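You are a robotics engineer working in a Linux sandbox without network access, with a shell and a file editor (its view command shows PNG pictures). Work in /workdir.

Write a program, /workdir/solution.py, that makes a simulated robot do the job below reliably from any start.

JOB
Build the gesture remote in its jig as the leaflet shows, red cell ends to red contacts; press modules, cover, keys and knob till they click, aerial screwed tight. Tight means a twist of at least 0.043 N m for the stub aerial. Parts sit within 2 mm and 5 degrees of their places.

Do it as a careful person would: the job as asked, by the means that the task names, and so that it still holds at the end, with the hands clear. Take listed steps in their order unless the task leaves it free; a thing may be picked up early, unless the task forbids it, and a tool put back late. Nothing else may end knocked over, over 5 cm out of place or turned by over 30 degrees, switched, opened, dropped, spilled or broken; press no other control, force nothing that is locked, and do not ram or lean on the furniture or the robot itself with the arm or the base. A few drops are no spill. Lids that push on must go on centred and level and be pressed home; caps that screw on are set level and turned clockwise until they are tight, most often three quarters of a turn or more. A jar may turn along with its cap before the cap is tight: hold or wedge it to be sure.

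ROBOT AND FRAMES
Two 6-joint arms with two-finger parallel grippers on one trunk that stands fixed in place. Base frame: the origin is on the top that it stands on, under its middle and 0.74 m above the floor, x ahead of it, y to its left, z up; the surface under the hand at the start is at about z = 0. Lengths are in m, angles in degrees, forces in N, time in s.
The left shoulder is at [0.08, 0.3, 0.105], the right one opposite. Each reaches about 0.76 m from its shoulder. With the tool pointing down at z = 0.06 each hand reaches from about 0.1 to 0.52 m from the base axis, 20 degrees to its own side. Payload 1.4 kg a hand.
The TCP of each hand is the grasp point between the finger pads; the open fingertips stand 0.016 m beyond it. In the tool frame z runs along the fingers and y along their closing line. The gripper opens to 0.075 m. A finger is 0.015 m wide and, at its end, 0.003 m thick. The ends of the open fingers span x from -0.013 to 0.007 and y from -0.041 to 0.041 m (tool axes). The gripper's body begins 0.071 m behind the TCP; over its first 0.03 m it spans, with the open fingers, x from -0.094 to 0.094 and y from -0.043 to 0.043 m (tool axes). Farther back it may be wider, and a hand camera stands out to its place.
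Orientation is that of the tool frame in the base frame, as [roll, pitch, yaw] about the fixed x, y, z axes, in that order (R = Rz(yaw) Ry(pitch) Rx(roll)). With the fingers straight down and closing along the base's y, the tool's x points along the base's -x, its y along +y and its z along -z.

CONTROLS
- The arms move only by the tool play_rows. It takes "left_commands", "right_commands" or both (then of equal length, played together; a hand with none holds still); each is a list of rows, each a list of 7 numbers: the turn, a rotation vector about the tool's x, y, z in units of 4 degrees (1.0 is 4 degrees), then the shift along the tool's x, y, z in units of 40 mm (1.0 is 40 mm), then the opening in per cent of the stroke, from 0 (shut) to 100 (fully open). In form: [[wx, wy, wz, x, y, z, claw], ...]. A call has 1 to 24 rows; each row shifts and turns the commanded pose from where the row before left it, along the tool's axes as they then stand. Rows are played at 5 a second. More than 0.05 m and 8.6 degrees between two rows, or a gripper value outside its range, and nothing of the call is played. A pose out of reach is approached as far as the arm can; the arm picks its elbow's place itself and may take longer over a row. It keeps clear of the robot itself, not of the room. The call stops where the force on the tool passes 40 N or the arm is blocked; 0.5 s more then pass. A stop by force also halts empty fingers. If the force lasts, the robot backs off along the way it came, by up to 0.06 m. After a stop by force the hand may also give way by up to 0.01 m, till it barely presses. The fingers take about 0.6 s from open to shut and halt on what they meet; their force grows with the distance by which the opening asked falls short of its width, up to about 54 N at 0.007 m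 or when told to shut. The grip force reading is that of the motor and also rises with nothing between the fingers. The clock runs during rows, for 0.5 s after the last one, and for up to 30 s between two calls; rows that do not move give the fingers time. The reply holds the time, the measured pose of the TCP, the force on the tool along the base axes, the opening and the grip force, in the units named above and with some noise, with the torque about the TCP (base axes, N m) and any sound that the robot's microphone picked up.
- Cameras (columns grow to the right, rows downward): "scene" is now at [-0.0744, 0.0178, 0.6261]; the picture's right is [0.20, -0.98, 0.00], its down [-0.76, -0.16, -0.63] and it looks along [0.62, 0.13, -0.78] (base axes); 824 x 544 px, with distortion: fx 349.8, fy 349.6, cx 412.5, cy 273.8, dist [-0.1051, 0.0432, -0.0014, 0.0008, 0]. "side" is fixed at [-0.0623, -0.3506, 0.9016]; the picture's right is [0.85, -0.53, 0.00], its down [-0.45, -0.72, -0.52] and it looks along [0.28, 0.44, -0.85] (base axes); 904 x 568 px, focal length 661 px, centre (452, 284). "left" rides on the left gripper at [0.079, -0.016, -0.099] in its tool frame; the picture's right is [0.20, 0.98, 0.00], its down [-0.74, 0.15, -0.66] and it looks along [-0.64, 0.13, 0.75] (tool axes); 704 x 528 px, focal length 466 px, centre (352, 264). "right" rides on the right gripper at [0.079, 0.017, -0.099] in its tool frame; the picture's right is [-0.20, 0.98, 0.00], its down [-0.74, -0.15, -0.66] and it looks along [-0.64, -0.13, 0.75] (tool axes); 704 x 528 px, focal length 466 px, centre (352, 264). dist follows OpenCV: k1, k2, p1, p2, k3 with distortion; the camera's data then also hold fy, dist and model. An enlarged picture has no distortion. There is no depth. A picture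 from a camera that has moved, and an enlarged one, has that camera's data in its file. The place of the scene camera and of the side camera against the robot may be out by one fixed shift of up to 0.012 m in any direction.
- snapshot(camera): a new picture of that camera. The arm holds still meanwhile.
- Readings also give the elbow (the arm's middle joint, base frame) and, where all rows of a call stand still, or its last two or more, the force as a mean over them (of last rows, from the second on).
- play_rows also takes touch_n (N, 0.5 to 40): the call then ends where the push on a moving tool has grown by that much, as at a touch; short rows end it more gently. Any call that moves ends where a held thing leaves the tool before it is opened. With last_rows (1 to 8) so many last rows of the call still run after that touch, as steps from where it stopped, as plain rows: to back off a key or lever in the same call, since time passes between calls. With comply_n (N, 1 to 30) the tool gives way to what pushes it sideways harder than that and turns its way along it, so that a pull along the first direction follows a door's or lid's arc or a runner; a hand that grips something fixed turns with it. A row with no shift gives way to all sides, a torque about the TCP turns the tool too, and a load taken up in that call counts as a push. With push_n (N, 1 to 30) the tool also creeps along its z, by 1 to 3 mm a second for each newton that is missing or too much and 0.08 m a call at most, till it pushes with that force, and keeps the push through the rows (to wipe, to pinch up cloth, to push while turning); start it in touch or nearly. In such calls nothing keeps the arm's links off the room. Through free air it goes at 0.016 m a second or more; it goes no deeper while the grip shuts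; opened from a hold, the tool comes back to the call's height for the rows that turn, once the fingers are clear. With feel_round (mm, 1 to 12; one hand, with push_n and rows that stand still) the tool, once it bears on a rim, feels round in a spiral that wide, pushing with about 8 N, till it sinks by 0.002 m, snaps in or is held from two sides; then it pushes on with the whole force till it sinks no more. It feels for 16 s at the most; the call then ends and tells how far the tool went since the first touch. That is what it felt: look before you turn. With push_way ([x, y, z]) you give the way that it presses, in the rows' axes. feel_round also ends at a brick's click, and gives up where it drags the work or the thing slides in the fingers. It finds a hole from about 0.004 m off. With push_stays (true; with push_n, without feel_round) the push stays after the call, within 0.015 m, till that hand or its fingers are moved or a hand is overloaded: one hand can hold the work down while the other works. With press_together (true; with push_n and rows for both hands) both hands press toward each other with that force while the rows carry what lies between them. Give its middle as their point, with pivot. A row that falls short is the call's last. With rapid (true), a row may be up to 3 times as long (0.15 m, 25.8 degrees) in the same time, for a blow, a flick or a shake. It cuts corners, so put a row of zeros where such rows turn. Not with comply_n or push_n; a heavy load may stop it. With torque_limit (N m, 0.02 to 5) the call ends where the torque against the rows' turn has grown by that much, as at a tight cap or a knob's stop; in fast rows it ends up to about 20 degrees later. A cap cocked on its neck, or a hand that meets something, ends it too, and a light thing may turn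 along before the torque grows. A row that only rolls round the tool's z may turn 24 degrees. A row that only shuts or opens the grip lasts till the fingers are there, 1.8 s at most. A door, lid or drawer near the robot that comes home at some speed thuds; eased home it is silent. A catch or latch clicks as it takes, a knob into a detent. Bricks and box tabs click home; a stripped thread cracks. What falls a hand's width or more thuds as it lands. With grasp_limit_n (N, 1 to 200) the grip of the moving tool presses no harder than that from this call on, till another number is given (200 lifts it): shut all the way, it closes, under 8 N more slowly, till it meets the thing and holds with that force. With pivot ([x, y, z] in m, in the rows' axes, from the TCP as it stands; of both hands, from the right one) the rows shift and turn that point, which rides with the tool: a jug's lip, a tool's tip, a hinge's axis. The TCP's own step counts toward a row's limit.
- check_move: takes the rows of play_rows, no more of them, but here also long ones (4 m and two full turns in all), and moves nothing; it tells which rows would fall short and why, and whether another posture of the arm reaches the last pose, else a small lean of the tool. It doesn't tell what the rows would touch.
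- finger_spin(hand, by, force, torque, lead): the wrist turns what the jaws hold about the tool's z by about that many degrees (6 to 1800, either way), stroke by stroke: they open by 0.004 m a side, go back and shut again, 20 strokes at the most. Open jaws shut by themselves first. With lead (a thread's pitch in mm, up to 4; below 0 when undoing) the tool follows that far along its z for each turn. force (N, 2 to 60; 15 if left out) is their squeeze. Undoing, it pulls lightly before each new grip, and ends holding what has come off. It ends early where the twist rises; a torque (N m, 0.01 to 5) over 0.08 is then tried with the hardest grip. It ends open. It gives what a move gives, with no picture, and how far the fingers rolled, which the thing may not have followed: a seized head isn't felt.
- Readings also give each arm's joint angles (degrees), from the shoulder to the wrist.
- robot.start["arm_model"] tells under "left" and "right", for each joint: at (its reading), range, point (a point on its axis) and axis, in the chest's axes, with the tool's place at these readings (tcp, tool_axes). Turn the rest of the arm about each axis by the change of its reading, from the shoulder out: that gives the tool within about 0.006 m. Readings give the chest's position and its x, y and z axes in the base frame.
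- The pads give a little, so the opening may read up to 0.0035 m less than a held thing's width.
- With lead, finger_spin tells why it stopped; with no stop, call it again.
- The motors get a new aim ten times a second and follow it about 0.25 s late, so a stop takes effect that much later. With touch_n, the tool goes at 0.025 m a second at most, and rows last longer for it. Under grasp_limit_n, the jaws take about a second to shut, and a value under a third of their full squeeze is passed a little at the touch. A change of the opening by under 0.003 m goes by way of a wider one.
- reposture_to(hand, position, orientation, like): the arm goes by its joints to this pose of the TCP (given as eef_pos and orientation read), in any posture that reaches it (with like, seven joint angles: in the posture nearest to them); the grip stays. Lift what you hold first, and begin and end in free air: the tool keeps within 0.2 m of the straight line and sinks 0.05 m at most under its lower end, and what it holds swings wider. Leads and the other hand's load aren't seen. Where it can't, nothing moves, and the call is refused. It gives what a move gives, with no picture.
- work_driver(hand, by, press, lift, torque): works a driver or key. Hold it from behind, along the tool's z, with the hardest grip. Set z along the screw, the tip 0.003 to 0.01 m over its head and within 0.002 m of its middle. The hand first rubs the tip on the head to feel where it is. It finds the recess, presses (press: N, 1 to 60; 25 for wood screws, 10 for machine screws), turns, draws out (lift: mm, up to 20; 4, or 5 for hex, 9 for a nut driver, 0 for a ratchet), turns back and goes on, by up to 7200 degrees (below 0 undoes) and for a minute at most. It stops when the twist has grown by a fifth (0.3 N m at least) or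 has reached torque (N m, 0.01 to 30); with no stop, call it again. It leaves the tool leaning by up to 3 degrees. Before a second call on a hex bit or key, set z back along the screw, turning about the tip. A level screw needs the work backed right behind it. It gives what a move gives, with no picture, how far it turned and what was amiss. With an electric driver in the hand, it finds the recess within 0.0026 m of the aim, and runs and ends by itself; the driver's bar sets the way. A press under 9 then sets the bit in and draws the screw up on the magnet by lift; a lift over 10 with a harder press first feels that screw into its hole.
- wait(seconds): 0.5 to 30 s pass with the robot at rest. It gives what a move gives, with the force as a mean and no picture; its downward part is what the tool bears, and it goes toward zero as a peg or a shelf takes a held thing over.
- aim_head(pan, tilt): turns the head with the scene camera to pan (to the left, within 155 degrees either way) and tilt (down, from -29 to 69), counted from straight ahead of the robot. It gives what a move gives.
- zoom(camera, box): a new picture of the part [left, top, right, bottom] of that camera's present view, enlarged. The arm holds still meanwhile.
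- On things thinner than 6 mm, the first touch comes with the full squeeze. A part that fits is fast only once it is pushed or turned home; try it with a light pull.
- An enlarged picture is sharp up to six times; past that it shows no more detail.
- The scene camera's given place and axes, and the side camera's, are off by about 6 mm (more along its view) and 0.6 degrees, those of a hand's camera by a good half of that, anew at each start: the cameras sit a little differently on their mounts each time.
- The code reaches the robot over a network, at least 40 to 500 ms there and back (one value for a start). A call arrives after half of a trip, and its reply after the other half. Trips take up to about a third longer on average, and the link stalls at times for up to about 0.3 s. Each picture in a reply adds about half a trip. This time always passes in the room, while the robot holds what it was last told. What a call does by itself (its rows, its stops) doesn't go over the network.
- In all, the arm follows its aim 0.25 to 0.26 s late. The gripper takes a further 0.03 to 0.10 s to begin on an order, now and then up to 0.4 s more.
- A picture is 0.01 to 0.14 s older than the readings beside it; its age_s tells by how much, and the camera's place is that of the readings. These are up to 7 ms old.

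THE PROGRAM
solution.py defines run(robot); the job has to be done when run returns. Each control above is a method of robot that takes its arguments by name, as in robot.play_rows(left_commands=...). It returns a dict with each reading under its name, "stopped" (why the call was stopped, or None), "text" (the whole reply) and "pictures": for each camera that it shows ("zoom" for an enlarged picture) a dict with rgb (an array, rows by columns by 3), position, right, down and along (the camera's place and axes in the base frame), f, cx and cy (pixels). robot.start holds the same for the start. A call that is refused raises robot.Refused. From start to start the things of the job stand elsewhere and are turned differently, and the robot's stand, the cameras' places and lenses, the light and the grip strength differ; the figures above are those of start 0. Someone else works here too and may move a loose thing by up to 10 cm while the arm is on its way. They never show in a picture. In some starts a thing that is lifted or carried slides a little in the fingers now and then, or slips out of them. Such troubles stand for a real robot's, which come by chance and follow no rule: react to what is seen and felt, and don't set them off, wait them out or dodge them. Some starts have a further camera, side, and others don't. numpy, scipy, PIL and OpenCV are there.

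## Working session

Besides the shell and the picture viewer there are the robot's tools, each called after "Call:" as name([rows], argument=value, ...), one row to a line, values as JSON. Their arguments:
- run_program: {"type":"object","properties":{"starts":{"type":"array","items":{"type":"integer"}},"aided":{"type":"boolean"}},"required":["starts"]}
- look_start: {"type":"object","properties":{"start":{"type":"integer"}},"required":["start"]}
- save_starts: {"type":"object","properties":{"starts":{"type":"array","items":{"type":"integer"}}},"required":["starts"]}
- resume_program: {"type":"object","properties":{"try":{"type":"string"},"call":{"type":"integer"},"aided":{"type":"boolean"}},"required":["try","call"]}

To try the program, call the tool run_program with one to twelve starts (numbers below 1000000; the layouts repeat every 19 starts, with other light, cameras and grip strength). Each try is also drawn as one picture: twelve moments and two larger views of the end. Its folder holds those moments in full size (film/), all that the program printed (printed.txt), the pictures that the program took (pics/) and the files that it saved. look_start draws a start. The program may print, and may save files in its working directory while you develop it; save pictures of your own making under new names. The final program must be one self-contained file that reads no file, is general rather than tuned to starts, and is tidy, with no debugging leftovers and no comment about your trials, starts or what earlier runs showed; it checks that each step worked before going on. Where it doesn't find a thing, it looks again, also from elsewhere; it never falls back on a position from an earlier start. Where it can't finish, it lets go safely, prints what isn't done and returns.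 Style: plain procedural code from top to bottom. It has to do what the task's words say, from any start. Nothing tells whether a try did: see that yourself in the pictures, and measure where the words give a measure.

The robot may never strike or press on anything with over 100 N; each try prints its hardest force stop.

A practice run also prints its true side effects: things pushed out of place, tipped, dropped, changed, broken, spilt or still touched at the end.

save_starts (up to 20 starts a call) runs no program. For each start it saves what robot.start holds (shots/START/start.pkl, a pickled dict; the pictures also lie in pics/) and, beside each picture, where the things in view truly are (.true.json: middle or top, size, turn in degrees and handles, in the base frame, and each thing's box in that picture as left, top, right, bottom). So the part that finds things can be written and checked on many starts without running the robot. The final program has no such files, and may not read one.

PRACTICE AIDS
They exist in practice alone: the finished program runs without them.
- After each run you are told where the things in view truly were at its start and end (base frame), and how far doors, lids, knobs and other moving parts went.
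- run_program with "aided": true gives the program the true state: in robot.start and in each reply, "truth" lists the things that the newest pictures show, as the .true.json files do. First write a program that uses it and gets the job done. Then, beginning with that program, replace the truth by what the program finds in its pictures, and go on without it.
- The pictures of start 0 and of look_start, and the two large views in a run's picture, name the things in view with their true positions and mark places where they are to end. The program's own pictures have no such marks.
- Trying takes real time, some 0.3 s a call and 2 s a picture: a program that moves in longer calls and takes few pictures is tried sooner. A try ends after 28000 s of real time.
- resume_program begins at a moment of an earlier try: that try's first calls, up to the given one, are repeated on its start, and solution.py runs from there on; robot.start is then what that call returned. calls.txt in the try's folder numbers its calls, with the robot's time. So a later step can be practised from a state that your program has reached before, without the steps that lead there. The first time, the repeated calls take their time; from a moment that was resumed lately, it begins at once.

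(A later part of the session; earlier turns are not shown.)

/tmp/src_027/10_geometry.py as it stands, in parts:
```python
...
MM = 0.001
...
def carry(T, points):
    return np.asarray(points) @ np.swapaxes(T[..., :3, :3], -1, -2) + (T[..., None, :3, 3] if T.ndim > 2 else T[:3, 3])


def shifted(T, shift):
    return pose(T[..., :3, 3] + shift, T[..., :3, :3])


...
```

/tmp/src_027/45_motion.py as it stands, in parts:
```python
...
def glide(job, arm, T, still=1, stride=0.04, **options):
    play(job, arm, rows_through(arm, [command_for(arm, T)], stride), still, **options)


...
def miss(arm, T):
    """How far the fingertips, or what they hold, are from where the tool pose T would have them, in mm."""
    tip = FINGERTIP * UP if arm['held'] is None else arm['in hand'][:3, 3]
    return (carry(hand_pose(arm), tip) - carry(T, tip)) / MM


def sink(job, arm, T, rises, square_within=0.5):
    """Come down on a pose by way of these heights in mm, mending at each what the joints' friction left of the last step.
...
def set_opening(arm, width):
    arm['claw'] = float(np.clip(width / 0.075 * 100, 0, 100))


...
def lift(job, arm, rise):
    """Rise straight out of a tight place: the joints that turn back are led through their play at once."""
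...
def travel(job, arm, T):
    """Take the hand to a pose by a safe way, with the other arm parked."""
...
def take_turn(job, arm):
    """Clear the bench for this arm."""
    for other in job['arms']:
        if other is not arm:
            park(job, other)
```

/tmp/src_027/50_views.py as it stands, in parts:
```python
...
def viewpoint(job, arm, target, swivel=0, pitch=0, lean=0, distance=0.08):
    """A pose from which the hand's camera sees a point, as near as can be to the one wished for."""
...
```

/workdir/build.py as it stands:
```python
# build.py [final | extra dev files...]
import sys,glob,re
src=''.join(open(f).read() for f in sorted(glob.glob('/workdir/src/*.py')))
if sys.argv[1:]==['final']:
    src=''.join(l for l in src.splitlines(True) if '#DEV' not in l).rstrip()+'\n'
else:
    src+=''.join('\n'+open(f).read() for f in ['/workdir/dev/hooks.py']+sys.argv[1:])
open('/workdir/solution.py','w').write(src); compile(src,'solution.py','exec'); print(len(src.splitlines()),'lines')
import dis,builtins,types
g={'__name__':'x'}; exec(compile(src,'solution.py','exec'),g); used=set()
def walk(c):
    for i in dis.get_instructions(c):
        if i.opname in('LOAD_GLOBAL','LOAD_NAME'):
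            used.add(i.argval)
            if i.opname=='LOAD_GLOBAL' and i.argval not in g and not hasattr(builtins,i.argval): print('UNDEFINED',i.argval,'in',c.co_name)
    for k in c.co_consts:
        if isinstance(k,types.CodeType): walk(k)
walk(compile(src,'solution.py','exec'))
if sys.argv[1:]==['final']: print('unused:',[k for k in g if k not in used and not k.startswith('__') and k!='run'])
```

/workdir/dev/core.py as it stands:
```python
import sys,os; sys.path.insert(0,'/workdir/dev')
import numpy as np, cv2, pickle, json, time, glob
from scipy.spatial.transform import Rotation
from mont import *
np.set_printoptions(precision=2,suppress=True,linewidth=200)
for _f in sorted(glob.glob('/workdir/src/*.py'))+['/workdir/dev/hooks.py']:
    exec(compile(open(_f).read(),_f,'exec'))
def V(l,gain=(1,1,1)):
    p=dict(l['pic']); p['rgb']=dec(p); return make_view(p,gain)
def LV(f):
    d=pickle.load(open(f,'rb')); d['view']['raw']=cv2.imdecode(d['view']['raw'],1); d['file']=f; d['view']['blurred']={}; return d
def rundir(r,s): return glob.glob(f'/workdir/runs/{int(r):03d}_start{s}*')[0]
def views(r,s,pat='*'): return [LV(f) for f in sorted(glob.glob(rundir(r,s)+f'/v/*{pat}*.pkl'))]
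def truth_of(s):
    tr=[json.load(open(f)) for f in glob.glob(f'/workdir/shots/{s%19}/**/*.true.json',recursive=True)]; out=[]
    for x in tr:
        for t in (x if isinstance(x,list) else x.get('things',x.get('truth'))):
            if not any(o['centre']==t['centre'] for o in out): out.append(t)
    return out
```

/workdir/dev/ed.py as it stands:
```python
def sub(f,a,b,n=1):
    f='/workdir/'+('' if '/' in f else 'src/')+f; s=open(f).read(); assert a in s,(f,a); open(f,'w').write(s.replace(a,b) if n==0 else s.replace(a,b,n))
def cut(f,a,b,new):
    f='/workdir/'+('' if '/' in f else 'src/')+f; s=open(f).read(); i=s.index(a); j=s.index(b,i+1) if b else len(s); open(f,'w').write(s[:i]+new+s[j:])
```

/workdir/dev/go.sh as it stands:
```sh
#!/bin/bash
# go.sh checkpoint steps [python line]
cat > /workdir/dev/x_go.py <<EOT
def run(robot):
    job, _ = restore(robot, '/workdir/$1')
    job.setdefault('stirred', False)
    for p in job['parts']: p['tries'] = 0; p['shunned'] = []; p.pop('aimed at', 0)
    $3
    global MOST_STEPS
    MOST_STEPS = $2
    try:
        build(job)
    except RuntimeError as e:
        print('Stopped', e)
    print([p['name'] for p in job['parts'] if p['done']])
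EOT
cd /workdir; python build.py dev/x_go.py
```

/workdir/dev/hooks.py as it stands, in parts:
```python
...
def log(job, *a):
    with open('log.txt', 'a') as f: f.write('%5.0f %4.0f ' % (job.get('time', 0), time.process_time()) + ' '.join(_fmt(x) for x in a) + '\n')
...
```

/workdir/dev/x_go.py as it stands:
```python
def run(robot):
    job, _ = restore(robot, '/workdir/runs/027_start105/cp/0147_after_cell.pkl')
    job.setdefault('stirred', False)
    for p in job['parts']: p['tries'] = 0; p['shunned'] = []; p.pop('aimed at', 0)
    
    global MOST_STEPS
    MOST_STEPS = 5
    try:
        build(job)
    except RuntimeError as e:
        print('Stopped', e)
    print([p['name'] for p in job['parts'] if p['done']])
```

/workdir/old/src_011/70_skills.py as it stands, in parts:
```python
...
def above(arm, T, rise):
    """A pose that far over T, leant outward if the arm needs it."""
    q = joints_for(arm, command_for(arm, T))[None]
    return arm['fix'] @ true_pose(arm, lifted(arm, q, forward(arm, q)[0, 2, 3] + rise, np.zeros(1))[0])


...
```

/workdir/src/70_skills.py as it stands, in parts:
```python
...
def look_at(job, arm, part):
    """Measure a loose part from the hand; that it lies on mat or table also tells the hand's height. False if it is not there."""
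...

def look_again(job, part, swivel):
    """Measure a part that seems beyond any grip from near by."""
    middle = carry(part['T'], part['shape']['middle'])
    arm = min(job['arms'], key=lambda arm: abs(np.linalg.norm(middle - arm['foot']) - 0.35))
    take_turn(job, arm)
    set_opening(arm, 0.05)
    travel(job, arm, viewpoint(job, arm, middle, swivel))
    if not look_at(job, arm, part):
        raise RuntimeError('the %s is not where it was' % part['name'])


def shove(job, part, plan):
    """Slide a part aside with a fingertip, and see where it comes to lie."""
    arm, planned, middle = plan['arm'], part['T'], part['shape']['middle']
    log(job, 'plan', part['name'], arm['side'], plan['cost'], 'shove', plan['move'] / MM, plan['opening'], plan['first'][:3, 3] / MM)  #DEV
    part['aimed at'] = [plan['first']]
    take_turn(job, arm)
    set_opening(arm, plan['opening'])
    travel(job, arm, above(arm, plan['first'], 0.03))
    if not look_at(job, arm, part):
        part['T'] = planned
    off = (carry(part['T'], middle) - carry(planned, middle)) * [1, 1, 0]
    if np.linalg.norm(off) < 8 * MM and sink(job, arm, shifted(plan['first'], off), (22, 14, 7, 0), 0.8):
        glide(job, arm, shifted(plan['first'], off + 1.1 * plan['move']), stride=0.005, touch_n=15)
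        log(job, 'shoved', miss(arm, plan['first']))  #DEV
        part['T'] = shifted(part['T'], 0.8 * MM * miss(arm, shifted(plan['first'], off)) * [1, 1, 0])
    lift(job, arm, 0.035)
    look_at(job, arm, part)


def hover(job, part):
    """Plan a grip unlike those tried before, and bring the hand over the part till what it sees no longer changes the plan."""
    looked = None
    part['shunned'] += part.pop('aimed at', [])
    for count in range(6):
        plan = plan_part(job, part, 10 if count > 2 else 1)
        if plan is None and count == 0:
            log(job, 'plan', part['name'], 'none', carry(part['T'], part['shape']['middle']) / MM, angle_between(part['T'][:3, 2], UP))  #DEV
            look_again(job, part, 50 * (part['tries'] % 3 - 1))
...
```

```bash
cd /workdir && cat src/55_find*; ./lg 29 105 60 'plan|look|locate|search|ERR|shoved' | cut -c1-200
```

```text
# ---------------------------------------------------------------- finding the parts

def set_exposure(job, view):
    """Scale a view's brightness so that mat and table look as they should."""
    grid = picture_grid(view, 24)
    expected = look_along(view, bench_things(job) + loose_things(job) + view['in front'], grid)[4]
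    scales = np.geomspace(0.2, 2.5, 60, dtype=np.float32)
    seen = sample(smooth_image(view, 1.5), grid)
    fits = np.log(TINT_ODDS[expected, tint_index(seen * scales[:, None, None])] + 1e-5).sum(1)
    view['gain'] = view['gain'] * scales[(gaussian_filter(fits, 2) - 10 * np.log(scales) ** 2).argmax()]


def outline_mask(view, things, grow):
    mask = np.zeros(view['size'][::-1], np.uint8)
    for shape, T in things:
        points = carry(T, shape['corners'])
        pixels, ahead = project(view, points), carry(inverse(view['T']), points)[:, 2] > 0.02
        for ring in shape['rings']:
            if ahead[ring].all():
                cv2.fillConvexPoly(mask, cv2.convexHull(np.clip(pixels[ring], -2e4, 2e4).astype(np.int32)), 1)
    return cv2.dilate(mask, np.ones((2 * int(grow) + 1,) * 2, np.uint8)) > 0


def robot_mask(job, view):
    """Where a view may show the robot."""
    if view['in front']:
        return outline_mask(view, view['in front'] + held_things(arm_of(job, view['camera'])), 3)
    solids, hands = [cone('any', 0, 0, 0, 45, 115), box('any', -40, 0, 0, 200, 100, 50)], []
    for arm in job['arms']:
        foot = arm['foot'][:2] + arm['errors'][6:8]
        solids += [box('any', *foot / MM - [6, 0], 0, 5, 92, 210), cone('any', *foot / MM, 0, 140, 90)]
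        balls = arm_balls(arm, joints_for(arm, arm['read'])) / MM
        solids += [cone('any', x, y, z - 0.7 * r, z + 0.7 * r, 2.2 * r, sides=8) for (x, y, z), r in zip(balls, BALL_RADII / MM)]
        hands.append((make_shape(finger_solids(arm['opening']) + PALM), hand_pose(arm)))
    return outline_mask(view, hands + [(make_shape(solids), np.eye(4))], 2)


def unexplained_patches(job, view):
    """Patches in a view that have a loose part's colour and are no known thing; small black ones come last."""
    shares = colour_shares(smooth_image(view))
    scale = view['f'] / max(view['T'][2, 3], 0.1)
    known, robot = outline_mask(view, loose_things(job), 3 * MM * scale + 1), robot_mask(job, view)
    built, patches = built_solids(job) + JIG, []
    for colour in {part['colour'] for part in job['parts'] if not part['done']}:
        same = [solid for solid in built if LOOKS_LIKE.get(solid[0], solid[0]) in (colour, 'any')
                or (solid[0], colour) == ('board', 'green')]
        likely = (shares[colour] + shares['green'] * (colour == 'board')) * ~known
        if same:
            likely *= ~outline_mask(view, [(make_shape(same), job['bench'])], 2.5 * MM * scale + 1)
        mask = gaussian_filter(likely, (2.2 if colour in ('white', 'black') else 0.6) * MM * scale) > 0.5
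        _, labels, stats, middles = cv2.connectedComponentsWithStats(mask.astype(np.uint8))
        on_robot = np.bincount(labels[robot], minlength=len(stats)) / stats[:, 4].clip(1)
        largest = max(part['shape']['radius'] for part in job['parts'] if part['colour'] == colour and not part['done'])
        for (_, _, wide, high, area), middle, share in zip(stats[1:], middles[1:], on_robot[1:]):
            point = at_height(view, middle, MAT_TOP)
            metres = carry(inverse(view['T']), point)[2] / view['f']
            if (on_table(job, point) and metres > 0 and 25 * MM ** 2 < area * metres ** 2 < 6 * largest ** 2
                    and (share < 0.25 or colour not in ('white', 'black'))):
                patches.append({'colour': colour, 'pixel': middle, 'point': point, 'size': max(wide, high) * metres,
                                'area': area * metres ** 2})
    return sorted(patches, key=lambda patch: (patch['colour'] in ('black', 'white') and patch['area'] < 0.002, -patch['area']))


def evidence_maps(view, part, pixels, cell):
    """For each of a part's colours: how much the pixels speak for it and against the ground."""
    own = {LOOKS_LIKE.get(name, name) for name in part['shape']['colours']}
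    shares = colour_shares(sample(smooth_image(view, max(0.5, 0.3 * cell)), pixels), own)
    ground = shares['mat'] + shares['wood']
    shares['board'] = shares['green'] = shares['board'] + shares['green']
    usable = in_picture(view, pixels, 1) & (sample(outline_mask(view, view['in front'], 2).astype(np.float32), pixels) < 0.5)
    maps = {name: 0.5 - 0.8 * ground if name == 'any' else 1.4 * shares[name] - 0.4 - 0.4 * ground for name in own}
    return {name: (value * usable).astype(np.float32) for name, value in maps.items()}


def painted(view, part, T, pixels, nearer_than=np.inf):
    """Which of the pixels a part at T would show in each of its colours; sides count less, as they mirror the ground."""
    shape = part['shape']
    distance, face = cast_rays(shape, T, view['T'][:3, 3], rays(view, pixels.reshape(-1, 2)))
    names = np.array([LOOKS_LIKE.get(name, name) for name in shape['colours']])[shape['owner'][face]]
    weight = (distance < nearer_than) * np.where((names == 'white') & (shape['planes'][face, :3] @ T[2, :3] < 0.4), 0.2, 1.0)
    return {name: ((names == name) * weight).reshape(pixels.shape[:2]).astype(np.float32) for name in set(names)}


def pixel_window(middle, cell, half):
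    steps = np.arange(-half, half + 1) * cell
    return np.stack(np.meshgrid(steps, steps), -1) + middle


def resting_pose(view, part, R, pixel, level):
    """A part turned by R, with its middle at the pixel and its lowest point at the level."""
    shape = part['shape']
    rise = -((shape['corners'] - shape['middle']) @ R[2]).min()
    return pose(at_height(view, pixel, level + rise), R) @ pose(-shape['middle'])


def lowest(part, T):
    return carry(T, part['shape']['corners'])[:, 2].min()


def way_to_ground(view, part, T):
    """The shift along the line of sight that sets a part on the mat or the table, unless it lies well above them."""
    gap = min((lowest(part, T) - level for level in (0.0, MAT_TOP)), key=abs)
    sight = carry(T, part['shape']['middle']) - view['T'][:3, 3]
    return -gap * (gap < 4 * MM) * sight / sight[2]


def agreement(job, view, part, T):
    """How much of the view a part at T explains, in square mm, and what share of its own outline that is."""
    middle = carry(T, part['shape']['middle'])
    metres = np.linalg.norm(middle - view['T'][:3, 3]) / view['f']
    cell = 1.2 * part['shape']['radius'] / metres / 24
    pixels = pixel_window(project(view, middle), cell, 24)
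    behind = look_along(view, bench_things(job)[:1], pixels.reshape(-1, 2))[0] + 3 * MM
    maps, masks = evidence_maps(view, part, pixels, cell), painted(view, part, T, pixels, behind)
    total = sum((maps[name] * mask).sum() for name, mask in masks.items())
    shown = sum(((maps[name] != 0) * mask).sum() for name, mask in masks.items())
    return total * (cell * metres / MM) ** 2, total / max(shown, 0.4 * sum(mask.sum() for mask in masks.values()), 1)


def bore_forward(view, part, T):
    """Turn a cap's pose end for end if the end that faces the camera says so."""
    height = part['shape']['high'][2]
    facing = T[:3, 2] @ unit(view['T'][:3, 3] - T[:3, 3])
    ring = carry(turns_about(UP, 16), np.array([[1.0, 0, 0], [2.0, 0, 0], [4.8, 0, 0], [5.8, 0, 0]]) * MM)
    light = sample(smooth_image(view), project(view, carry(T, ring + UP * height * (facing > 0)))).sum(-1)
    hollow = np.median(light[:, :2]) < 0.85 * np.median(light[:, 2:])
    if abs(facing) > 0.25 and hollow != (facing < 0):
        return T @ pose(UP * height, turn(ASIDE, 180))
    return T


def propped(job, part, T):
    """Whether a part at T lies in one of its own ways, or leans on something."""
    if tipping(part, T[2, :3])[0] < 6:
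        return True
    corners = carry(T, part['shape']['corners'])
    points = np.vstack([np.linspace(corners[a], corners[b], 8) for a, b in part['shape']['edges']])
    chart = height_map(fixed_things(job) + loose_things(job, part), T[:3, 3], part['shape']['radius'] + 0.02, MM)
    heights = heights_at(widened(chart, 2 * MM), points)
    return np.any((heights > points[:, 2] - 2.5 * MM) & (heights > points[:, 2].min() + 3 * MM))


def refine(job, view, part, T, tilt, twists=(0,)):
    """Fit a loose part's edges, letting it tilt by about that many degrees. Gives the pose and how good it is."""
    shape, big = part['shape'], part['shape']['radius'] > 0.05
    others = bench_things(job) + loose_things(job, part)
    size = view['f'] / np.linalg.norm(T[:3, 3] - view['T'][:3, 3]) * MM
    rise = 10 if big else 2.5 if view['in front'] else 0.5 + tilt / 4
    weights = weights_from(spread([20, 20, rise], [tilt, tilt, 12]), T[:3, :3] @ shape['middle'])
    aligned = coarse_align(view, shape, T, others, int((12 if big else 4) * size) + 1, twists)
    reaches = [int(np.clip(r * size, 2, 24)) for r in ((6, 3, 1.5, 1) if big else (2.4, 1.3, 0.7))]
    T, share, _ = fit_edges([view], shape, aligned, others, T, weights, reaches, 250)
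    area, fill = agreement(job, view, part, T)
    score = (area + 0.5 * (shape['radius'] / MM) ** 2 * share) * (0.3 + share) * (1 if propped(job, part, T) else 0.7)
    return {'part': part, 'T': T, 'share': share, 'fill': fill, 'score': score}


def likely_poses(job, view, part, pixel, reach):
    """The poses, lying any way within some metres of a pixel, in which a part best covers its colours; and how they may tilt."""
    shape, ground = part['shape'], at_height(view, pixel, MAT_TOP)
    cell = 1.25 * shape['radius'] * view['f'] / np.linalg.norm(ground - view['T'][:3, 3]) / 16
    slack = int(np.ceil(reach / (1.25 * shape['radius'] / 16)))
    maps = evidence_maps(view, part, pixel_window(pixel, cell, 16 + slack), cell)
    window, trials, chosen = pixel_window(pixel, cell, 16), [], []
    level = MAT_TOP * (within_mat(job, ground) > -0.005)
    for index, up in enumerate(part['lies']):
        same = np.sum(carry(part['turns'], up[None])[:, 0] @ up > 0.999)
        for facing in np.arange(0, 360 / same, 15):
            R = turn(UP, facing) @ turn_between(up, UP)
            masks = painted(view, part, resting_pose(view, part, R, pixel, level), window)
            scores = sum(cv2.matchTemplate(maps[name], mask, cv2.TM_CCORR) for name, mask in masks.items())
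            _, score, _, at = cv2.minMaxLoc(scores)
            trials.append((score * (1.15 if index == 0 else 1), index, R, pixel + (np.array(at) - slack) * cell))
    trials.sort(key=lambda trial: -trial[0])
    for score, index, R, middle in trials:
        alike = [other for other in chosen if other[0] == index]
        if score > max(0.75 * trials[0][0], 0) and len(chosen) < 6 and len(alike) < 2 and all(
                apart(pose(R=R) @ part['turns'], pose(R=other[1]))[1].min() > 35 for other in alike):
            chosen.append((index, R, middle))
    poses = []
    for index, R, middle in chosen:
        built = view['T'][2, 3] + rays(view, middle)[2] * min(look_along(view, bench_things(job), middle[None])[0][0], 2)
        for level in (0, MAT_TOP, built):
            T = resting_pose(view, part, R, middle, level)
            inside = within_mat(job, carry(T, shape['middle']))
            if (inside < 0.008 if level == 0 else inside > -0.002 if level == MAT_TOP else level > MAT_TOP + 2 * MM):
                poses.append((T, 1 if index == 0 else 2.5 if index < len(part['rests']) else 9))
    return poses


def is_twin(job, view, part, T):
    """Whether a part at T would show just where another of its sort is known to be."""
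    sight = unit(carry(T, part['shape']['middle']) - view['T'][:3, 3])
    return any(np.linalg.norm(np.cross(carry(other['T'], other['shape']['middle']) - view['T'][:3, 3], sight)) < 6 * MM
               for other in job['parts'] if other is not part and other['name'] == part['name'] and other['T'] is not None)


def search(job, view, part, pixel, reach):
    """The likeliest pose of a part near a pixel, with how good it is; or None."""
    twists = (0, -5, 5) if part['shape']['radius'] > 0.02 else (0,)
    known = [] if part['T'] is None or np.linalg.norm(project(view, carry(part['T'], part['shape']['middle'])) - pixel) > 1 else [part['T']]
    found = ([refine(job, view, part, T, tilt, twists) for T, tilt in likely_poses(job, view, part, pixel, reach)]
             + [refine(job, view, part, T, 1.5, twists) for T in known])
    log(job, '  search', part['name'], [(round(f['score']), round(float(f['share']), 2), round(float(f['fill']), 2), round(float(angle_between(f['T'][:3, 2], UP)))) for f in found])  #DEV
    best = max([one for one in found if not is_twin(job, view, part, one['T'])], key=lambda one: one['score'], default=None)
    if best is None or (best['fill'] < 0.3 and best['share'] < 0.5):
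        return None
    freed = refine(job, view, part, best['T'], 8)
    best = freed if freed['score'] > 1.07 * best['score'] else best
    if part['kind'] in ('key', 'knob'):
        best['T'] = bore_forward(view, part, best['T'])
    return best if best['share'] > 0.28 else None


def by_outline(job, view, part):
    """Measure a part where it is expected by its edges alone, since a shiny one may mirror other colours; or None."""
    T, part['T'] = part['T'], None
    found = refine(job, view, {**part, 'shape': make_shape([('any', *solid[1:]) for solid in part['solids']])}, T, 1.5, (0, -6, 6))
    log(job, 'outline', part['name'], found['share'])  #DEV
    middle = carry(found['T'], part['shape']['middle'])
    return found if found['share'] > 0.42 and not covered(view, loose_things(job), project(view, middle).clip(0, view['size'] - 1)) else None


def well_in_view(view, part, T):
    pixels = project(view, carry(T, part['shape']['corners']))
    return in_picture(view, pixels, 3).mean() > (0.6 if part['shape']['radius'] > 0.05 else 0.97)


def is_missing(job, part):
    return part['T'] is None and not part['done'] and all(arm['held'] is not part for arm in job['arms'])


def covered(view, things, pixel):
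    return outline_mask(view, things, 4)[tuple(np.round(pixel[::-1]).astype(int))]


def forget_absent(job, view):
    """Forget the places of loose parts where the view shows bare ground."""
    robot, shares = robot_mask(job, view), colour_shares(smooth_image(view))
    for part in job['parts']:
        if part['T'] is not None and not part['done'] and well_in_view(view, part, part['T']):
            outline = outline_mask(view, [(part['shape'], part['T'])], 0)
            rows, columns = np.nonzero(outline & ~robot)
            if len(rows) > 0.8 * outline.sum() > 0:
                some = np.c_[columns, rows][::len(rows) // 200 + 1]
                open_to_view = look_along(view, [(part['shape'], part['T'])] + bench_things(job)[:1], some)[1] != 1
                if open_to_view.mean() > 0.7 and (shares['mat'] + shares['wood'])[rows, columns].mean() > 0.88:
                    log(job, 'gone', part['name'])  #DEV
                    part['T'] = None


def explain_view(job, view):
    """Give the unexplained patches in a view to the missing parts that suit them best."""
    taken = []
    for patch in unexplained_patches(job, view)[:10]:
        kinds = {part['name']: part for part in job['parts'][::-1] if is_missing(job, part) and part['colour'] == patch['colour']
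                 and 0.03 < patch['area'] / part['shape']['radius'] ** 2 < 6}
        if not covered(view, taken, patch['pixel']):
            found = [search(job, view, part, patch['pixel'], 0.9 * part['shape']['radius']) for part in kinds.values()]
            best = max([one for one in found if one], key=lambda one: one['score'], default=None)
            if best:
                part = best['part']
                taken.append((part['shape'], best['T']))
                shared = outline_mask(view, loose_things(job), 2)[outline_mask(view, taken[-1:], 0)]
                if (well_in_view(view, part, best['T']) and shared.mean() < 0.6
                        and best['share'] * best['fill'] > (0.4 if part['kind'] == 'aerial' else 0.2)):
                    part['T'] = shifted(best['T'], way_to_ground(view, part, best['T']))
                    log(job, 'found', part['name'], carry(best['T'], part['shape']['middle']) / MM, angle_between(best['T'][:3, 2], UP), best['share'], best['fill'])  #DEV


def scan(job, camera):
    """Look over all that a camera sees, with a closer look at each patch that may be a missing part."""
    view = take_view(job, camera)
    if job['eyes'][camera]['gain'] is None:
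        balance_colours(job, view)
    set_exposure(job, view)
    forget_absent(job, view)
    log_view(job, 'scan ' + camera, view, loose_things(job))  #DEV
    looked = []
    for patch in unexplained_patches(job, view):
        if (any(is_missing(job, part) and part['colour'] == patch['colour'] for part in job['parts']) and len(looked) < 25
                and not covered(view, loose_things(job), patch['pixel'])
                and all(np.linalg.norm(patch['point'] - point) > 0.02 for point in looked)):
            looked.append(patch['point'])
            close = take_view(job, camera, patch['point'], max(0.1, 1.5 * patch['size']))
            set_exposure(job, close)
            explain_view(job, close)
            log_view(job, 'close ' + patch['colour'], close, loose_things(job))  #DEV


def aim_head(job, pan):
    note_reply(job, job['robot'].aim_head(pan=float(pan), tilt=55))


def survey(job, wanted):
    """Look for parts with the head, with the arms put in one place and another. False if some stay missing."""
    ahead = heading(job['bench'][:3, 3]) / 2
    for short_by in (0, 50, 100):
        for pan in (ahead, ahead + 30, ahead - 30):
            if any(is_missing(job, part) for part in wanted):
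                for arm in job['arms']:
                    park(job, arm, short_by)
                aim_head(job, pan)
                scan(job, 'scene')
    return not any(is_missing(job, part) for part in wanted)


def comb(job, part):
    """Look for a part with the hands' cameras, over the whole bench and from several sides."""
    spots = [job['bench'][:3, 3] * [1, 1, 0]] + [np.array([x, y, 0]) for y in (0.15, 0.4, -0.15, -0.4) for x in (0.42, 0.17)]
    for swivel in (0, 80, -80):
        for spot in spots:
            arm = job['arms'][int(spot[1] < 0)]
            if is_missing(job, part) and on_table(job, spot - [0.05, 0, 0]):
                take_turn(job, arm)
                set_opening(arm, 0.075)
                try:
                    travel(job, arm, viewpoint(job, arm, spot, swivel, 0, 0, 0.2))
                except RuntimeError:
                    continue
                scan(job, arm['side'])


def seek(job, part):
    """Find a part that is not where it was: from where the hand stands, then with the head, then with both hands."""
    for arm in job['arms']:
        if arm['parked'] is None:
            scan(job, arm['side'])
    if not survey(job, [part]):
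        comb(job, part)
    if is_missing(job, part):
        part['tries'] += 2
        raise RuntimeError('the %s was not found' % part['name'])


  356   20 plan cell none [105.5 308.6 7.0] 0.12
  379   20 locate right 0.00 [0.0 -0.0 0.0 0.0 -0.0 0.0]
  379   21 look cell (0.45 0.12) [4.1 -2.1 3.8] 0.94 3.39
  379   27 plan cell left 14.93 shove [17.4 -98.5 0.0] 0.00 [127.8 343.8 19.2]
  405   27 locate left 0.00 [0.0 -0.0 0.0 -0.0 -0.0 -0.0]
  405   28 look cell (0.65 0.77) [-12.0 -0.5 0.4] 1.19 0.30
  408   28 locate left 0.00 [0.0 -0.0 0.0 -0.0 -0.0 -0.0]
  408   29 look cell (0.65 0.74) [1.0 0.1 1.3] 4.15 1.07
  408   29 ERR 264 the cell was cornered 
  408   29 plan cell none [99.0 310.8 7.7] 4.15
  430   29 locate right 0.00 [0.0 -0.0 0.0 -0.0 0.0 0.0]
  430   30 look cell None None None None
  430   30 ERR 273 the cell is not where it was 
  569   41 plan cell none [105.6 308.7 7.0] 6.31
  587   42 locate right 0.00 [0.0 -0.0 0.0 0.0 -0.0 -0.0]
  587   42 look cell (0.45 0.15) [4.0 0.1 2.9] 6.30 2.15
  587   47 plan cell left 17.30 shove [17.4 -98.5 0.0] 0.00 [127.9 344.3 19.2]
  609   47 locate left 0.00 [0.0 -0.0 0.0 -0.0 -0.0 0.0]
  609   48 look cell (0.65 0.77) [-11.9 -0.9 -0.4] 1.10 0.08
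  612   48 locate left 0.00 [0.0 -0.0 0.0 0.0 0.0 -0.0]
  612   49 look cell (0.73 0.69) [1.2 -0.5 4.0] 9.34 4.32
  612   49 ERR 372 the cell was cornered 
  612   49 plan cell none [99.8 310.0 11.4] 9.34
  631   49 locate right 0.00 [0.0 -0.0 0.0 -0.0 0.0 -0.0]
  631   50 look cell None None None None
  631   50 ERR 379 the cell is not where it was 
  767   63 plan cell none [105.7 308.5 7.0] 5.05
  790   63 locate right 0.00 [0.0 -0.0 0.0 -0.0 0.0 -0.0]
  790   64 look cell None None None None
  790   64 ERR 469 the cell is not where it was 
```

```bash
cd /workdir && cat > /tmp/e1.py <<'EOF'
import sys; sys.path.insert(0, 'dev')
from ed import *
cut('src/70_skills.py', 'def look_again', 'def hover', '''def look_again(job, part, swivel):
    """Measure a part that seems beyond any grip from near by; if it cannot be made out from there, the last measure stands."""
    before, middle = part['T'], carry(part['T'], part['shape']['middle'])
    arm = min(job['arms'], key=lambda arm: abs(np.linalg.norm(middle - arm['foot']) - 0.35))
    take_turn(job, arm)
    set_opening(arm, 0.05)
    travel(job, arm, viewpoint(job, arm, middle, swivel))
    if not look_at(job, arm, part):
        part['T'] = before


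def shove(job, part, plan):
    """Slide a part aside with a fingertip, and see where it comes to lie."""
    arm, first, planned = plan['arm'], plan['first'], carry(part['T'], part['shape']['middle'])
    log(job, 'plan', part['name'], arm['side'], plan['cost'], 'shove', plan['move'] / MM, plan['opening'], first[:3, 3] / MM)  #DEV
    part['aimed at'] = [first]
    take_turn(job, arm)
    set_opening(arm, plan['opening'])
    travel(job, arm, above(arm, first, 0.03))
    if not look_at(job, arm, part):
        raise RuntimeError('the %s is not where it was' % part['name'])
    off = (carry(part['T'], part['shape']['middle']) - planned) * [1, 1, 0]
    if np.linalg.norm(off) < 0.02:
        part['T'], arm['fix'] = shifted(part['T'], -off), shifted(arm['fix'], -off)
        if sink(job, arm, first, (28, 22, 14, 7, 0), 0.8):
            glide(job, arm, shifted(first, 1.1 * plan['move']), stride=0.005, touch_n=15)
            log(job, 'shoved', miss(arm, first))  #DEV
            part['T'] = shifted(part['T'], 0.8 * MM * miss(arm, first) * [1, 1, 0])
        lift(job, arm, 0.035)
        look_at(job, arm, part)


''')
EOF
python /tmp/e1.py; ls src; dev/go.sh runs/027_start105/cp/0147_after_cell.pkl 4
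```

```text
00_head.py
10_geometry.py
15_things.py
17_parts.py
20_arm.py
25_colours.py
30_edges.py
40_room.py
45_motion.py
50_views.py
55_find.py
60_plan.py
70_skills.py
75_fit.py
90_run.py
2554 lines
```

Call:
resume_program(try="027_start105", call=147)

```text
start 105: the program ran to its end; ended at 512 s after 192 calls; force stops 0; side effects: none; picture: runs/030_start105/film.png
truly, at the start (base frame, m): red-tipped cell middle [0.28, -0.213, 0.025], turned 131.0 degrees; red-tipped cell middle [0.287, 0.189, 0.025], turned 126.0 degrees; red-tipped cell middle [0.113, 0.306, 0.007], turned -105.0 degrees; main board middle [0.44, 0.175, 0.043], turned -90.0 degrees; tilt module middle [0.142, -0.062, 0.006], turned -25.0 degrees; screen module middle [0.177, -0.173, 0.009], turned 148.0 degrees; radio module middle [0.5, 0.006, 0.025], turned 148.0 degrees; buzzer middle [0.319, 0.282, 0.025], turned 118.0 degrees; remote cover middle [0.433, -0.294, 0.036], turned 7.0 degrees; blue key cap middle [0.215, -0.018, 0.024], turned -26.0 degrees; purple key cap middle [0.348, -0.429, 0.006], turned 78.0 degrees; yellow key cap middle [0.211, -0.362, 0.024], turned 82.0 degrees; green key cap middle [0.346, -0.173, 0.024], turned 113.0 degrees; red key cap middle [0.218, -0.12, 0.024], turned 124.0 degrees; white key cap middle [0.217, -0.268, 0.024], turned -47.0 degrees; speed knob middle [0.165, 0.209, 0.008], turned 134.0 degrees
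truly, at the end (base frame, m): red-tipped cell middle [0.378, -0.04, 0.028], turned -90.0 degrees; red-tipped cell middle [0.35, -0.039, 0.028], turned 90.0 degrees; red-tipped cell middle [0.322, -0.04, 0.028], turned -90.0 degrees; main board middle [0.44, 0.175, 0.043], turned -90.0 degrees; tilt module middle [0.142, -0.062, 0.006], turned -25.0 degrees; screen module middle [0.177, -0.173, 0.009], turned 148.0 degrees; radio module middle [0.5, 0.006, 0.025], turned 148.0 degrees; buzzer middle [0.319, 0.282, 0.025], turned 118.0 degrees; remote cover middle [0.433, -0.294, 0.036], turned 7.0 degrees; blue key cap middle [0.215, -0.018, 0.024], turned -26.0 degrees; purple key cap middle [0.348, -0.429, 0.006], turned 78.0 degrees; yellow key cap middle [0.211, -0.362, 0.024], turned 82.0 degrees; green key cap middle [0.346, -0.173, 0.024], turned 113.0 degrees; red key cap middle [0.218, -0.12, 0.024], turned 124.0 degrees; white key cap middle [0.217, -0.268, 0.024], turned -46.0 degrees; speed knob middle [0.165, 0.209, 0.008], turned 134.0 degrees
Trying again: the cell was cornered.
Trying again: the fingers did not get round the cell.
['cell', 'cell', 'cell']
```

```bash
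cd /workdir && ./lg 30 105 80 'plan|look|locate|ERR|shoved|sink|grip|dipped|drawn|lowered|placed|tipped|DONE|NOT' | cut -c1-170
```

```text
  358   21 plan cell none [105.5 308.9 7.0] 5.72
  378   22 locate right 0.00 [0.0 -0.0 0.0 0.0 0.0 0.0]
  378   23 look cell (0.48 0.10) [3.6 -0.3 2.6] 5.80 2.28
  378   30 plan cell left 15.96 shove [17.4 -98.5 0.0] 0.00 [127.0 344.4 19.2]
  404   30 locate left 0.00 [0.0 -0.0 0.0 -0.0 -0.0 0.0]
  404   31 look cell (0.71 0.74) [-10.6 -1.3 2.4] 20.62 2.71
  407   31    sink 22 [0.5 -1.0 22.2] [0.3 -0.1 0.6] F -1.20
  408   31    sink 14 [0.2 -0.2 14.9] [0.5 -0.4 0.7] F 1.50
  409   31    sink 7 [-0.5 0.6 6.2] [0.2 0.1 0.2] F 1.00
  410   31    sink 0 [-0.1 0.3 0.2] [0.2 0.3 -0.1] F 2.20
  416   31 shoved [17.0 -105.8 -1.4]
  418   31 locate left 0.00 [0.0 -0.0 0.0 -0.0 0.0 0.0]
  418   31 look cell (0.79 0.73) [-1.7 -17.4 -0.2] 0.74 -0.37
  418   31 ERR 266 the cell was cornered 
  418   32 plan cell left 9.79 False tilt 0.74 38.57 79.61  (to [135.0 110.0 6.9] 0.00)
  428   33 locate left 0.96 [-5.0 -0.1 -0.1 -0.0 0.0 0.0]
  428   33 look cell (0.73 0.78) [-1.7 -0.4 -0.7] 7.64 -0.59
  428   35 plan cell left 9.74 False tilt 0.48 3.11 1.06  (to [135.0 110.0 6.9] 0.00)
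  432   35    sink 22.00 [0.5 0.1 22.6] [0.0 0.0 -0.3] F 1.30
  433   35    sink 14 [0.3 -0.4 13.8] [0.0 0.0 -0.5] F 1.70
  434   35    sink 9 [0.0 0.1 9.2] [0.0 0.0 -0.4] F 1.60
  435   35    sink 4 [-4.0 0.4 5.0] [0.0 1.2 -0.1] F 6.10
  436   35    sink 0 [-7.2 0.4 1.2] [-0.1 1.7 0.9] F 7.30
  438   35 ERR 277 the fingers did not get round the cell 
  438   36 plan cell left 12.11 False tilt 0.48 4.21 1.25  (to [135.0 110.0 6.9] 0.00)
  440   36 locate left 0.95 [0.2 0.0 0.0 0.0 -0.0 -0.0]
  440   37 look cell (0.67 0.81) [1.6 -0.7 -2.9] 0.81 -2.80
  440   38 plan cell left 10.96 False tilt 0.41 5.03 1.17  (to [135.0 110.0 6.9] 0.00)
  444   38    sink 22.00 [-0.5 0.1 21.9] [0.4 0.5 -0.4] F 1.70
  445   38    sink 14 [0.3 -0.2 14.6] [0.3 0.4 -0.1] F 1.60
  446   38    sink 9 [0.2 -0.0 8.8] [0.4 0.5 -0.1] F 2.20
  447   38    sink 4 [0.2 -0.5 3.5] [0.4 0.5 -0.2] F 1.10
  448   38    sink 0 [0.2 -0.0 0.5] [0.4 0.5 -0.0] F 2.40
  450   38 grip 50.00 49.60 [0.3 -0.3 0.2] gap 5.00
  457   38    sink 20 [0.4 -0.3 20.9] [0.2 -0.2 -0.2] F 1.60
  458   38    sink 13 [0.4 -0.5 13.4] [0.2 -0.2 -0.2] F 2.00
  459   38    sink 6 [-0.6 0.2 6.0] [0.1 -0.2 -0.2] F 1.60
  463   38 locate left 0.32 [3.5 0.1 0.0 0.1 -0.0 -0.1]
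  463   39 look cell (0.68 0.69) [2.4 -0.3 1.2] 4.05 0.67
  463   39 plan cell left 2.10 True tilt 1.00 14.88 90.12  
  470   39 locate left 0.73 [0.4 -0.0 0.3 -0.0 0.2 -0.0]
  470   40 look cell (0.61 0.72) [0.5 0.1 2.3] 19.97 2.55
  470   40 plan cell left 1.62 True tilt 0.22 2.14 1.35  
  473   40    sink 22.00 [0.4 -0.8 22.9] [-0.2 -0.1 -0.4] F 2.10
  474   40    sink 14 [-0.4 0.7 13.8] [-0.1 -0.1 -0.4] F 1.60
  475   40    sink 9 [0.0 -1.1 9.4] [-0.3 -0.2 -0.4] F 2.10
  476   40    sink 4 [0.1 0.2 4.4] [-0.2 -0.1 -0.3] F 3.00
  477   40    sink 0 [0.8 -0.2 -0.3] [-0.2 -0.2 -0.3] F 2.50
  478   40 grip 14.00 13.00 [1.0 0.2 -0.7] gap 5.00
  484   40 locate left 0.60 [0.5 1.5 -0.1 0.3 -0.2 0.1]
  488   40    sink 19.00 [-2.4 2.7 16.0] [0.7 0.8 -0.2] F 1.10
  489   41    sink 13.00 [-0.0 -0.1 13.6] [-0.0 0.1 -0.1] F 0.70
  489   41 locate left 0.54 [0.6 0.2 -1.0 -0.0 -0.1 0.1]
  491   41    sink 10.50 [0.1 -0.2 9.8] [0.0 0.1 0.1] F 0.80
  492   41    sink 8 [-0.4 0.3 8.1] [0.0 0.1 0.1] F 0.10
  493   41    sink 6 [0.2 -0.5 7.6] [-0.1 -0.0 -0.0] F 0.70
  493   41 dipped [0.2 -0.5 7.6] F 0.70
  494   41 drawn [0.8 4.7 5.6]
  495   41 lowered cell [0.4 4.4 3.3]
  498   42 locate left 0.62 [-0.4 -1.6 1.4 -0.1 0.0 0.1]
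  498   42 placed cell [92.1 71.5 66.4 88.9 88.3 75.5] 0.46 [0.8 -1.0 -0.1 -8.5 10.4 -1.4] off 3.24
  503   42    sink 16 [-1.8 2.9 14.0] [0.5 0.5 -0.5] F 1.00
  504   42    sink 10 [-0.0 0.1 12.1] [0.3 0.4 -0.5] F -1.40
  505   42    sink 5 [0.8 -0.9 6.0] [0.2 0.3 -0.5] F 1.90
  506   42    sink 1.50 [-1.5 1.2 -3.7] [0.7 0.7 -0.5] F 0.20
  507   42 tipped [-1.6 12.4 -0.5]
  511   42 locate left 0.57 [-0.7 -0.4 -1.0 0.1 0.1 -0.2]
  511   43 placed cell [102.0 75.6 61.5 87.6 80.2 71.8] 0.57 [0.5 -1.2 -0.9 -0.4 11.7 -0.1] off 0.71
  511   43 DONE cell fast False off 0.71
```

```bash
cd /workdir && ls runs/030_start105 | head -50; ls runs/030_start105/views 2>/dev/null | tail -30; cat dev/show.py | head -30
```

```text
calls.txt
cp
film
film.png
log.txt
pics
printed.txt
solution.py
v
# usage: show.py run start n1,n2,.. [cols] [width]
from core import *
r,s=sys.argv[1:3]; ims=[];lab=[]
for n in sys.argv[3].split(','):
    for f in sorted(glob.glob(rundir(r,s)+('/v/%03d_*'%int(n) if n.isdigit() else f'/v/*{n}*'))):
        d=LV(f); ims.append(overlay(d['view'],d['things'])); lab.append(os.path.basename(f)[:-4])
mont(ims,cols=int(sys.argv[4]) if len(sys.argv)>4 else 3,w=int(sys.argv[5]) if len(sys.argv)>5 else 520,labels=lab)
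```

```bash
cd /workdir && python dev/show.py 30 105 placed 2 700; ls runs/030_start105/v | tail
```

```text
098_look_cell.pkl
099_look_cell.pkl
100_aim.pkl
101_hand_cell.pkl
102_aim.pkl
103_hand_cell.pkl
104_aim.pkl
105_placed_cell.pkl
106_aim.pkl
107_placed_cell.pkl
```

View /tmp/a.png

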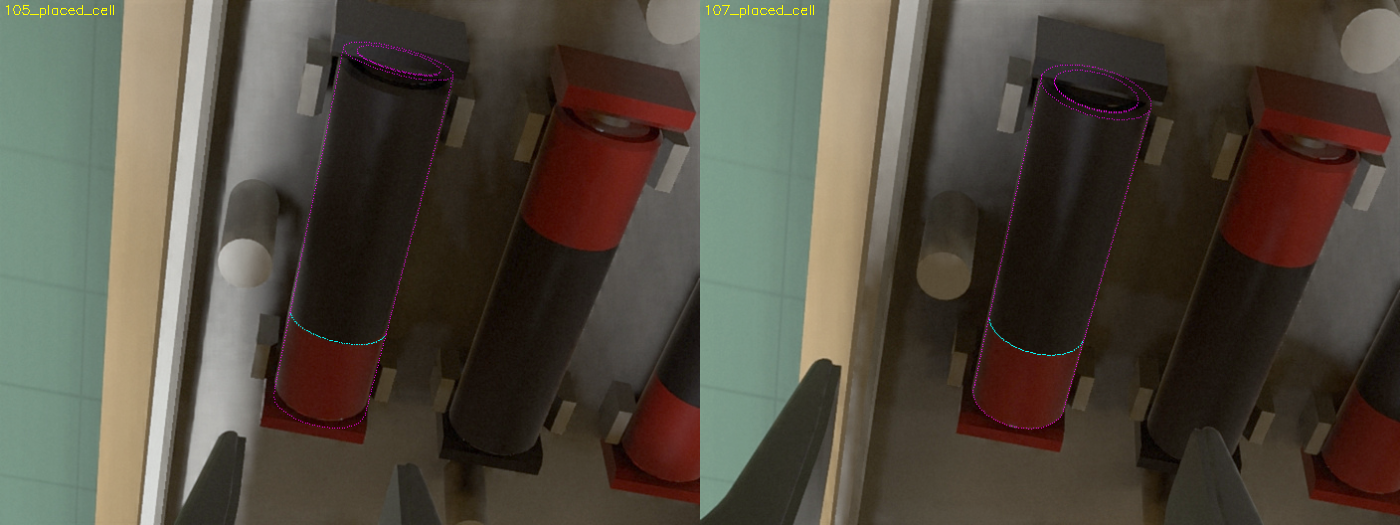

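```bash
cd /workdir && ls runs/027_start111/cp | head -40; ./lg 27 111 400 'screen' | head -30 | cut -c1-200
```

```text
0068_calibrated.pkl
0087_over_cell.pkl
0104_after_cell.pkl
0123_over_cell.pkl
0141_after_cell.pkl
0156_over_cell.pkl
0173_after_cell.pkl
0203_after_cell.pkl
0212_after_cell.pkl
0215_after_cell.pkl
0233_over_cell.pkl
0251_after_cell.pkl
0279_after_cell.pkl
0283_after_cell.pkl
0287_after_cell.pkl
0304_over_cell.pkl
0320_after_cell.pkl
0333_over_board.pkl
0350_after_board.pkl
0383_after_screen_module.pkl
0404_after_screen_module.pkl
0429_after_screen_module.pkl
0441_over_tilt_module.pkl
0462_after_tilt_module.pkl
0475_over_radio_module.pkl
0495_after_radio_module.pkl
0508_over_buzzer.pkl
0527_after_buzzer.pkl
0534_after_screen_module.pkl
0537_after_screen_module.pkl
0540_after_screen_module.pkl
0543_after_screen_module.pkl
0552_after_screen_module.pkl
0561_after_screen_module.pkl
0588_after_screen_module.pkl
0602_after_screen_module.pkl
0605_after_screen_module.pkl
   49   25 found screen module [191.0 -274.3 8.4] 16.64 0.51 0.81
  519   67 plan screen module left 12.96 False tilt 39.79 263.21 61.09  (to [120.0 -40.0 11.3] 15.00)
  527   68 outline screen module 0.54
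  527   68 look screen module (0.54 0.20) [2.3 -3.3 0.5] 18.06 0.04
  527   68 plan screen module none [192.0 -276.2 11.7] 18.06
  527   69 plan screen module left 30.04 False tilt 24.57 10.13 173.96 rough (to [120.0 5.0 8.4] 12.71)
  538   69 look screen module (0.48 0.42) [-1.8 -2.6 2.8] 18.95 2.51
  538   70 plan screen module right 7.23 False tilt 15.59 411.64 61.60  (to [270.0 -175.0 25.3] 5.00)
  555   71 look screen module (0.61 0.78) [2.0 -1.1 0.3] 17.06 0.71
  555   72 plan screen module left 37.06 False tilt 23.76 776.68 28.91 rough (to [120.0 5.0 8.4] 12.71)
  571   72 look screen module (0.53 0.53) [-3.1 2.2 2.5] 18.85 2.09
  571   73 plan screen module right 14.44 False tilt 15.65 414.00 61.07  (to [270.0 -175.0 25.3] 5.00)
  589   74 look screen module (0.62 0.80) [2.0 -2.3 0.1] 16.94 0.56
  589   74 plan screen module left 37.17 False tilt 23.76 777.14 29.68 rough (to [120.0 5.0 8.4] 12.71)
  605   75 look screen module (0.54 0.56) [-3.1 2.0 2.7] 18.91 2.15
  605   75 ERR 383 found no steady way to grip the screen module 
  605   75 checkpoint 383 after screen module
  605   76 plan screen module right 7.24 False tilt 15.71 412.58 61.13  (to [270.0 -175.0 25.3] 5.00)
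  623   77 look screen module (0.62 0.80) [2.1 -1.4 0.2] 16.64 0.76
  623   77 plan screen module left 32.25 False tilt 23.76 782.79 29.72 rough (to [120.0 5.0 8.4] 12.71)
  642   78 look screen module (0.54 0.58) [-2.4 1.8 1.3] 18.60 0.81
  642   79 plan screen module left 32.08 False tilt 24.70 9.60 2.13 rough (to [120.0 5.0 8.4] 12.71)
  650   79 ERR 404 the fingers did not get round the screen module 
  650   79 checkpoint 404 after screen module
  650   80 plan screen module left 34.54 False tilt 24.70 7.10 1.33 rough (to [120.0 5.0 8.4] 12.71)
  653   80 look screen module (0.45 0.35) [-0.3 -1.7 0.3] 18.32 0.19
  653   81 plan screen module right 8.16 False tilt 14.28 411.33 54.54  (to [270.0 -175.0 24.9] 0.00)
  669   82 look screen module (0.69 0.85) [1.5 -1.5 1.0] 16.61 1.37
  669   82 plan screen module left 33.63 False tilt 22.52 785.68 28.55 rough (to [120.0 5.0 8.4] 12.71)
  688   83 look screen module (0.55 0.54) [-3.2 2.2 2.2] 17.91 1.88
```

```bash
cd /workdir && dev/go.sh runs/027_start111/cp/0350_after_board.pkl 4
```

```text
2554 lines
```

Call:
resume_program(try="027_start111", call=350)

```text
start 111: the program ran to its end; ended at 677 s after 105 calls; force stops 0; side effects: none; picture: runs/031_start111/film.png
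truly, at the start (base frame, m): red-tipped cell middle [0.454, -0.094, 0.025], turned 136.0 degrees; red-tipped cell middle [0.207, 0.126, 0.025], turned -23.0 degrees; red-tipped cell middle [0.141, 0.003, 0.007], turned -178.0 degrees; main board middle [0.44, 0.175, 0.043], turned -90.0 degrees; tilt module middle [0.369, 0.096, 0.024], turned -157.0 degrees; screen module middle [0.187, -0.288, 0.012], turned 43.0 degrees; radio module middle [0.439, 0.008, 0.025], turned 99.0 degrees; buzzer middle [0.359, 0.18, 0.025], turned 130.0 degrees; remote cover middle [0.44, -0.313, 0.036], turned -99.0 degrees; blue key cap middle [0.332, -0.239, 0.024], turned 127.0 degrees; purple key cap middle [0.219, 0.017, 0.024], turned -148.0 degrees; yellow key cap middle [0.336, -0.34, 0.024], turned 45.0 degrees; green key cap middle [0.266, -0.35, 0.024], turned -90.0 degrees; red key cap middle [0.222, -0.42, 0.008], turned -17.0 degrees; white key cap middle [0.153, -0.212, 0.006], turned -18.0 degrees; speed knob middle [0.284, 0.323, 0.008], turned 61.0 degrees
truly, at the end (base frame, m): red-tipped cell middle [0.322, -0.041, 0.028], turned -89.0 degrees; red-tipped cell middle [0.35, -0.04, 0.028], turned 90.0 degrees; red-tipped cell middle [0.378, -0.04, 0.028], turned -90.0 degrees; main board middle [0.35, -0.04, 0.052], turned -90.0 degrees; tilt module middle [0.379, 0.005, 0.045], turned 89.0 degrees; screen module middle [0.378, -0.04, 0.047], turned 90.0 degrees; radio module middle [0.439, 0.008, 0.025], turned 99.0 degrees; buzzer middle [0.359, 0.18, 0.025], turned 130.0 degrees; remote cover middle [0.44, -0.313, 0.036], turned -99.0 degrees; blue key cap middle [0.332, -0.239, 0.024], turned 127.0 degrees; purple key cap middle [0.219, 0.017, 0.024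], turned -148.0 degrees; yellow key cap middle [0.336, -0.34, 0.024], turned 45.0 degrees; green key cap middle [0.266, -0.35, 0.024], turned -90.0 degrees; red key cap middle [0.222, -0.42, 0.008], turned -17.0 degrees; white key cap middle [0.153, -0.212, 0.006], turned -18.0 degrees; speed knob middle [0.284, 0.323, 0.008], turned 61.0 degrees
Trying again: the screen module was cornered.
['cell', 'cell', 'cell', 'board', 'screen module', 'tilt module']
```

```bash
cd /workdir && ./lg 31 111 80 'plan|look|ERR|shoved|grip|over|lowered|pushed|pressed|placed|tipped|DONE|NOT' | cut -c1-170
```

```text
  519    2 plan screen module left 12.96 False tilt 39.79 263.21 61.09  (to [120.0 -40.0 11.3] 15.00)
  526    2 look screen module (0.53 0.19) [2.9 -4.0 0.8] 17.98 0.35
  526    5 plan screen module right 7.49 shove [-17.4 -98.5 0.0] 0.07 [229.7 -244.8 33.1]
  548    6 look screen module (0.73 0.75) [-0.7 2.0 0.5] 18.72 0.49
  559    6 shoved [-16.0 -110.0 2.5]
  561    7 look screen module (0.64 0.85) [2.8 -3.3 -3.8] 0.76 0.85
  561    7 ERR 369 the screen module was cornered 
  561    7 plan screen module right 6.13 False tilt 20.39 37.49 77.35  (to [270.0 -175.0 26.4] 5.00)
  567    8 look screen module (0.69 0.82) [0.8 -0.2 -1.6] 0.70 -1.59
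  567    9 plan screen module right 5.45 False tilt 20.52 2.05 1.17  (to [270.0 -175.0 26.4] 5.00)
  576    9 grip 28.00 27.00 [-0.8 1.0 -0.1] gap 5.00
  594   10 look screen module (0.71 0.88) [0.5 -0.7 -0.5] 0.33 18.46
  594   10 plan screen module right 0.74 True tilt 10.03 7.37 25.02  
  598   11 look screen module (0.75 0.81) [-0.2 0.7 -0.4] 0.87 17.41
  598   11 plan screen module right 0.34 True tilt 10.64 1.10 0.39  
  605   11 grip 28.00 27.00 [0.4 0.3 -0.8] gap 5.00
  611   11 checkpoint 403 over screen module
  620   11 over screen module [-0.1 0.3 6.0]
  622   11 lowered screen module [0.5 -0.7 2.3]
  624   11 pushed 7 [0.1 -0.7 0.1] True
  628   12 placed screen module [81.0 75.1 74.8] 0.55 [-0.0 0.8 0.9 0.7 0.7 0.1] off 1.45
  628   12 DONE screen module fast True off 1.45
  628   12 plan tilt module left 0.85 True tilt 9.15 408.38 15.02  
  643   13 look tilt module (0.69 0.88) [1.3 0.7 -2.3] 0.83 15.87
  643   13 plan tilt module left 0.35 True tilt 9.38 1.63 2.48  
  650   13 grip 18.00 17.30 [0.6 -0.3 -0.0] gap 5.00
  658   13 checkpoint 436 over tilt module
  668   14 over tilt module [-0.2 0.3 8.5]
  670   14 lowered tilt module [-2.3 1.7 4.0]
  672   14 pushed 7 [-0.8 1.0 -0.9] True
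  677   15 placed tilt module [87.7 81.0 81.1] 0.50 [-0.3 -0.2 -0.2 -0.3 2.5 -1.5] off 0.59
  677   15 DONE tilt module fast True off 0.59
```

```bash
cd /workdir && rm -rf runs/*/pics; python build.py; rm -rf /tmp/src_032; cp -r src /tmp/src_032; df -h . | tail -1
```

```text
2541 lines
/dev/vda        252G  4.4G   77G   6% /
```

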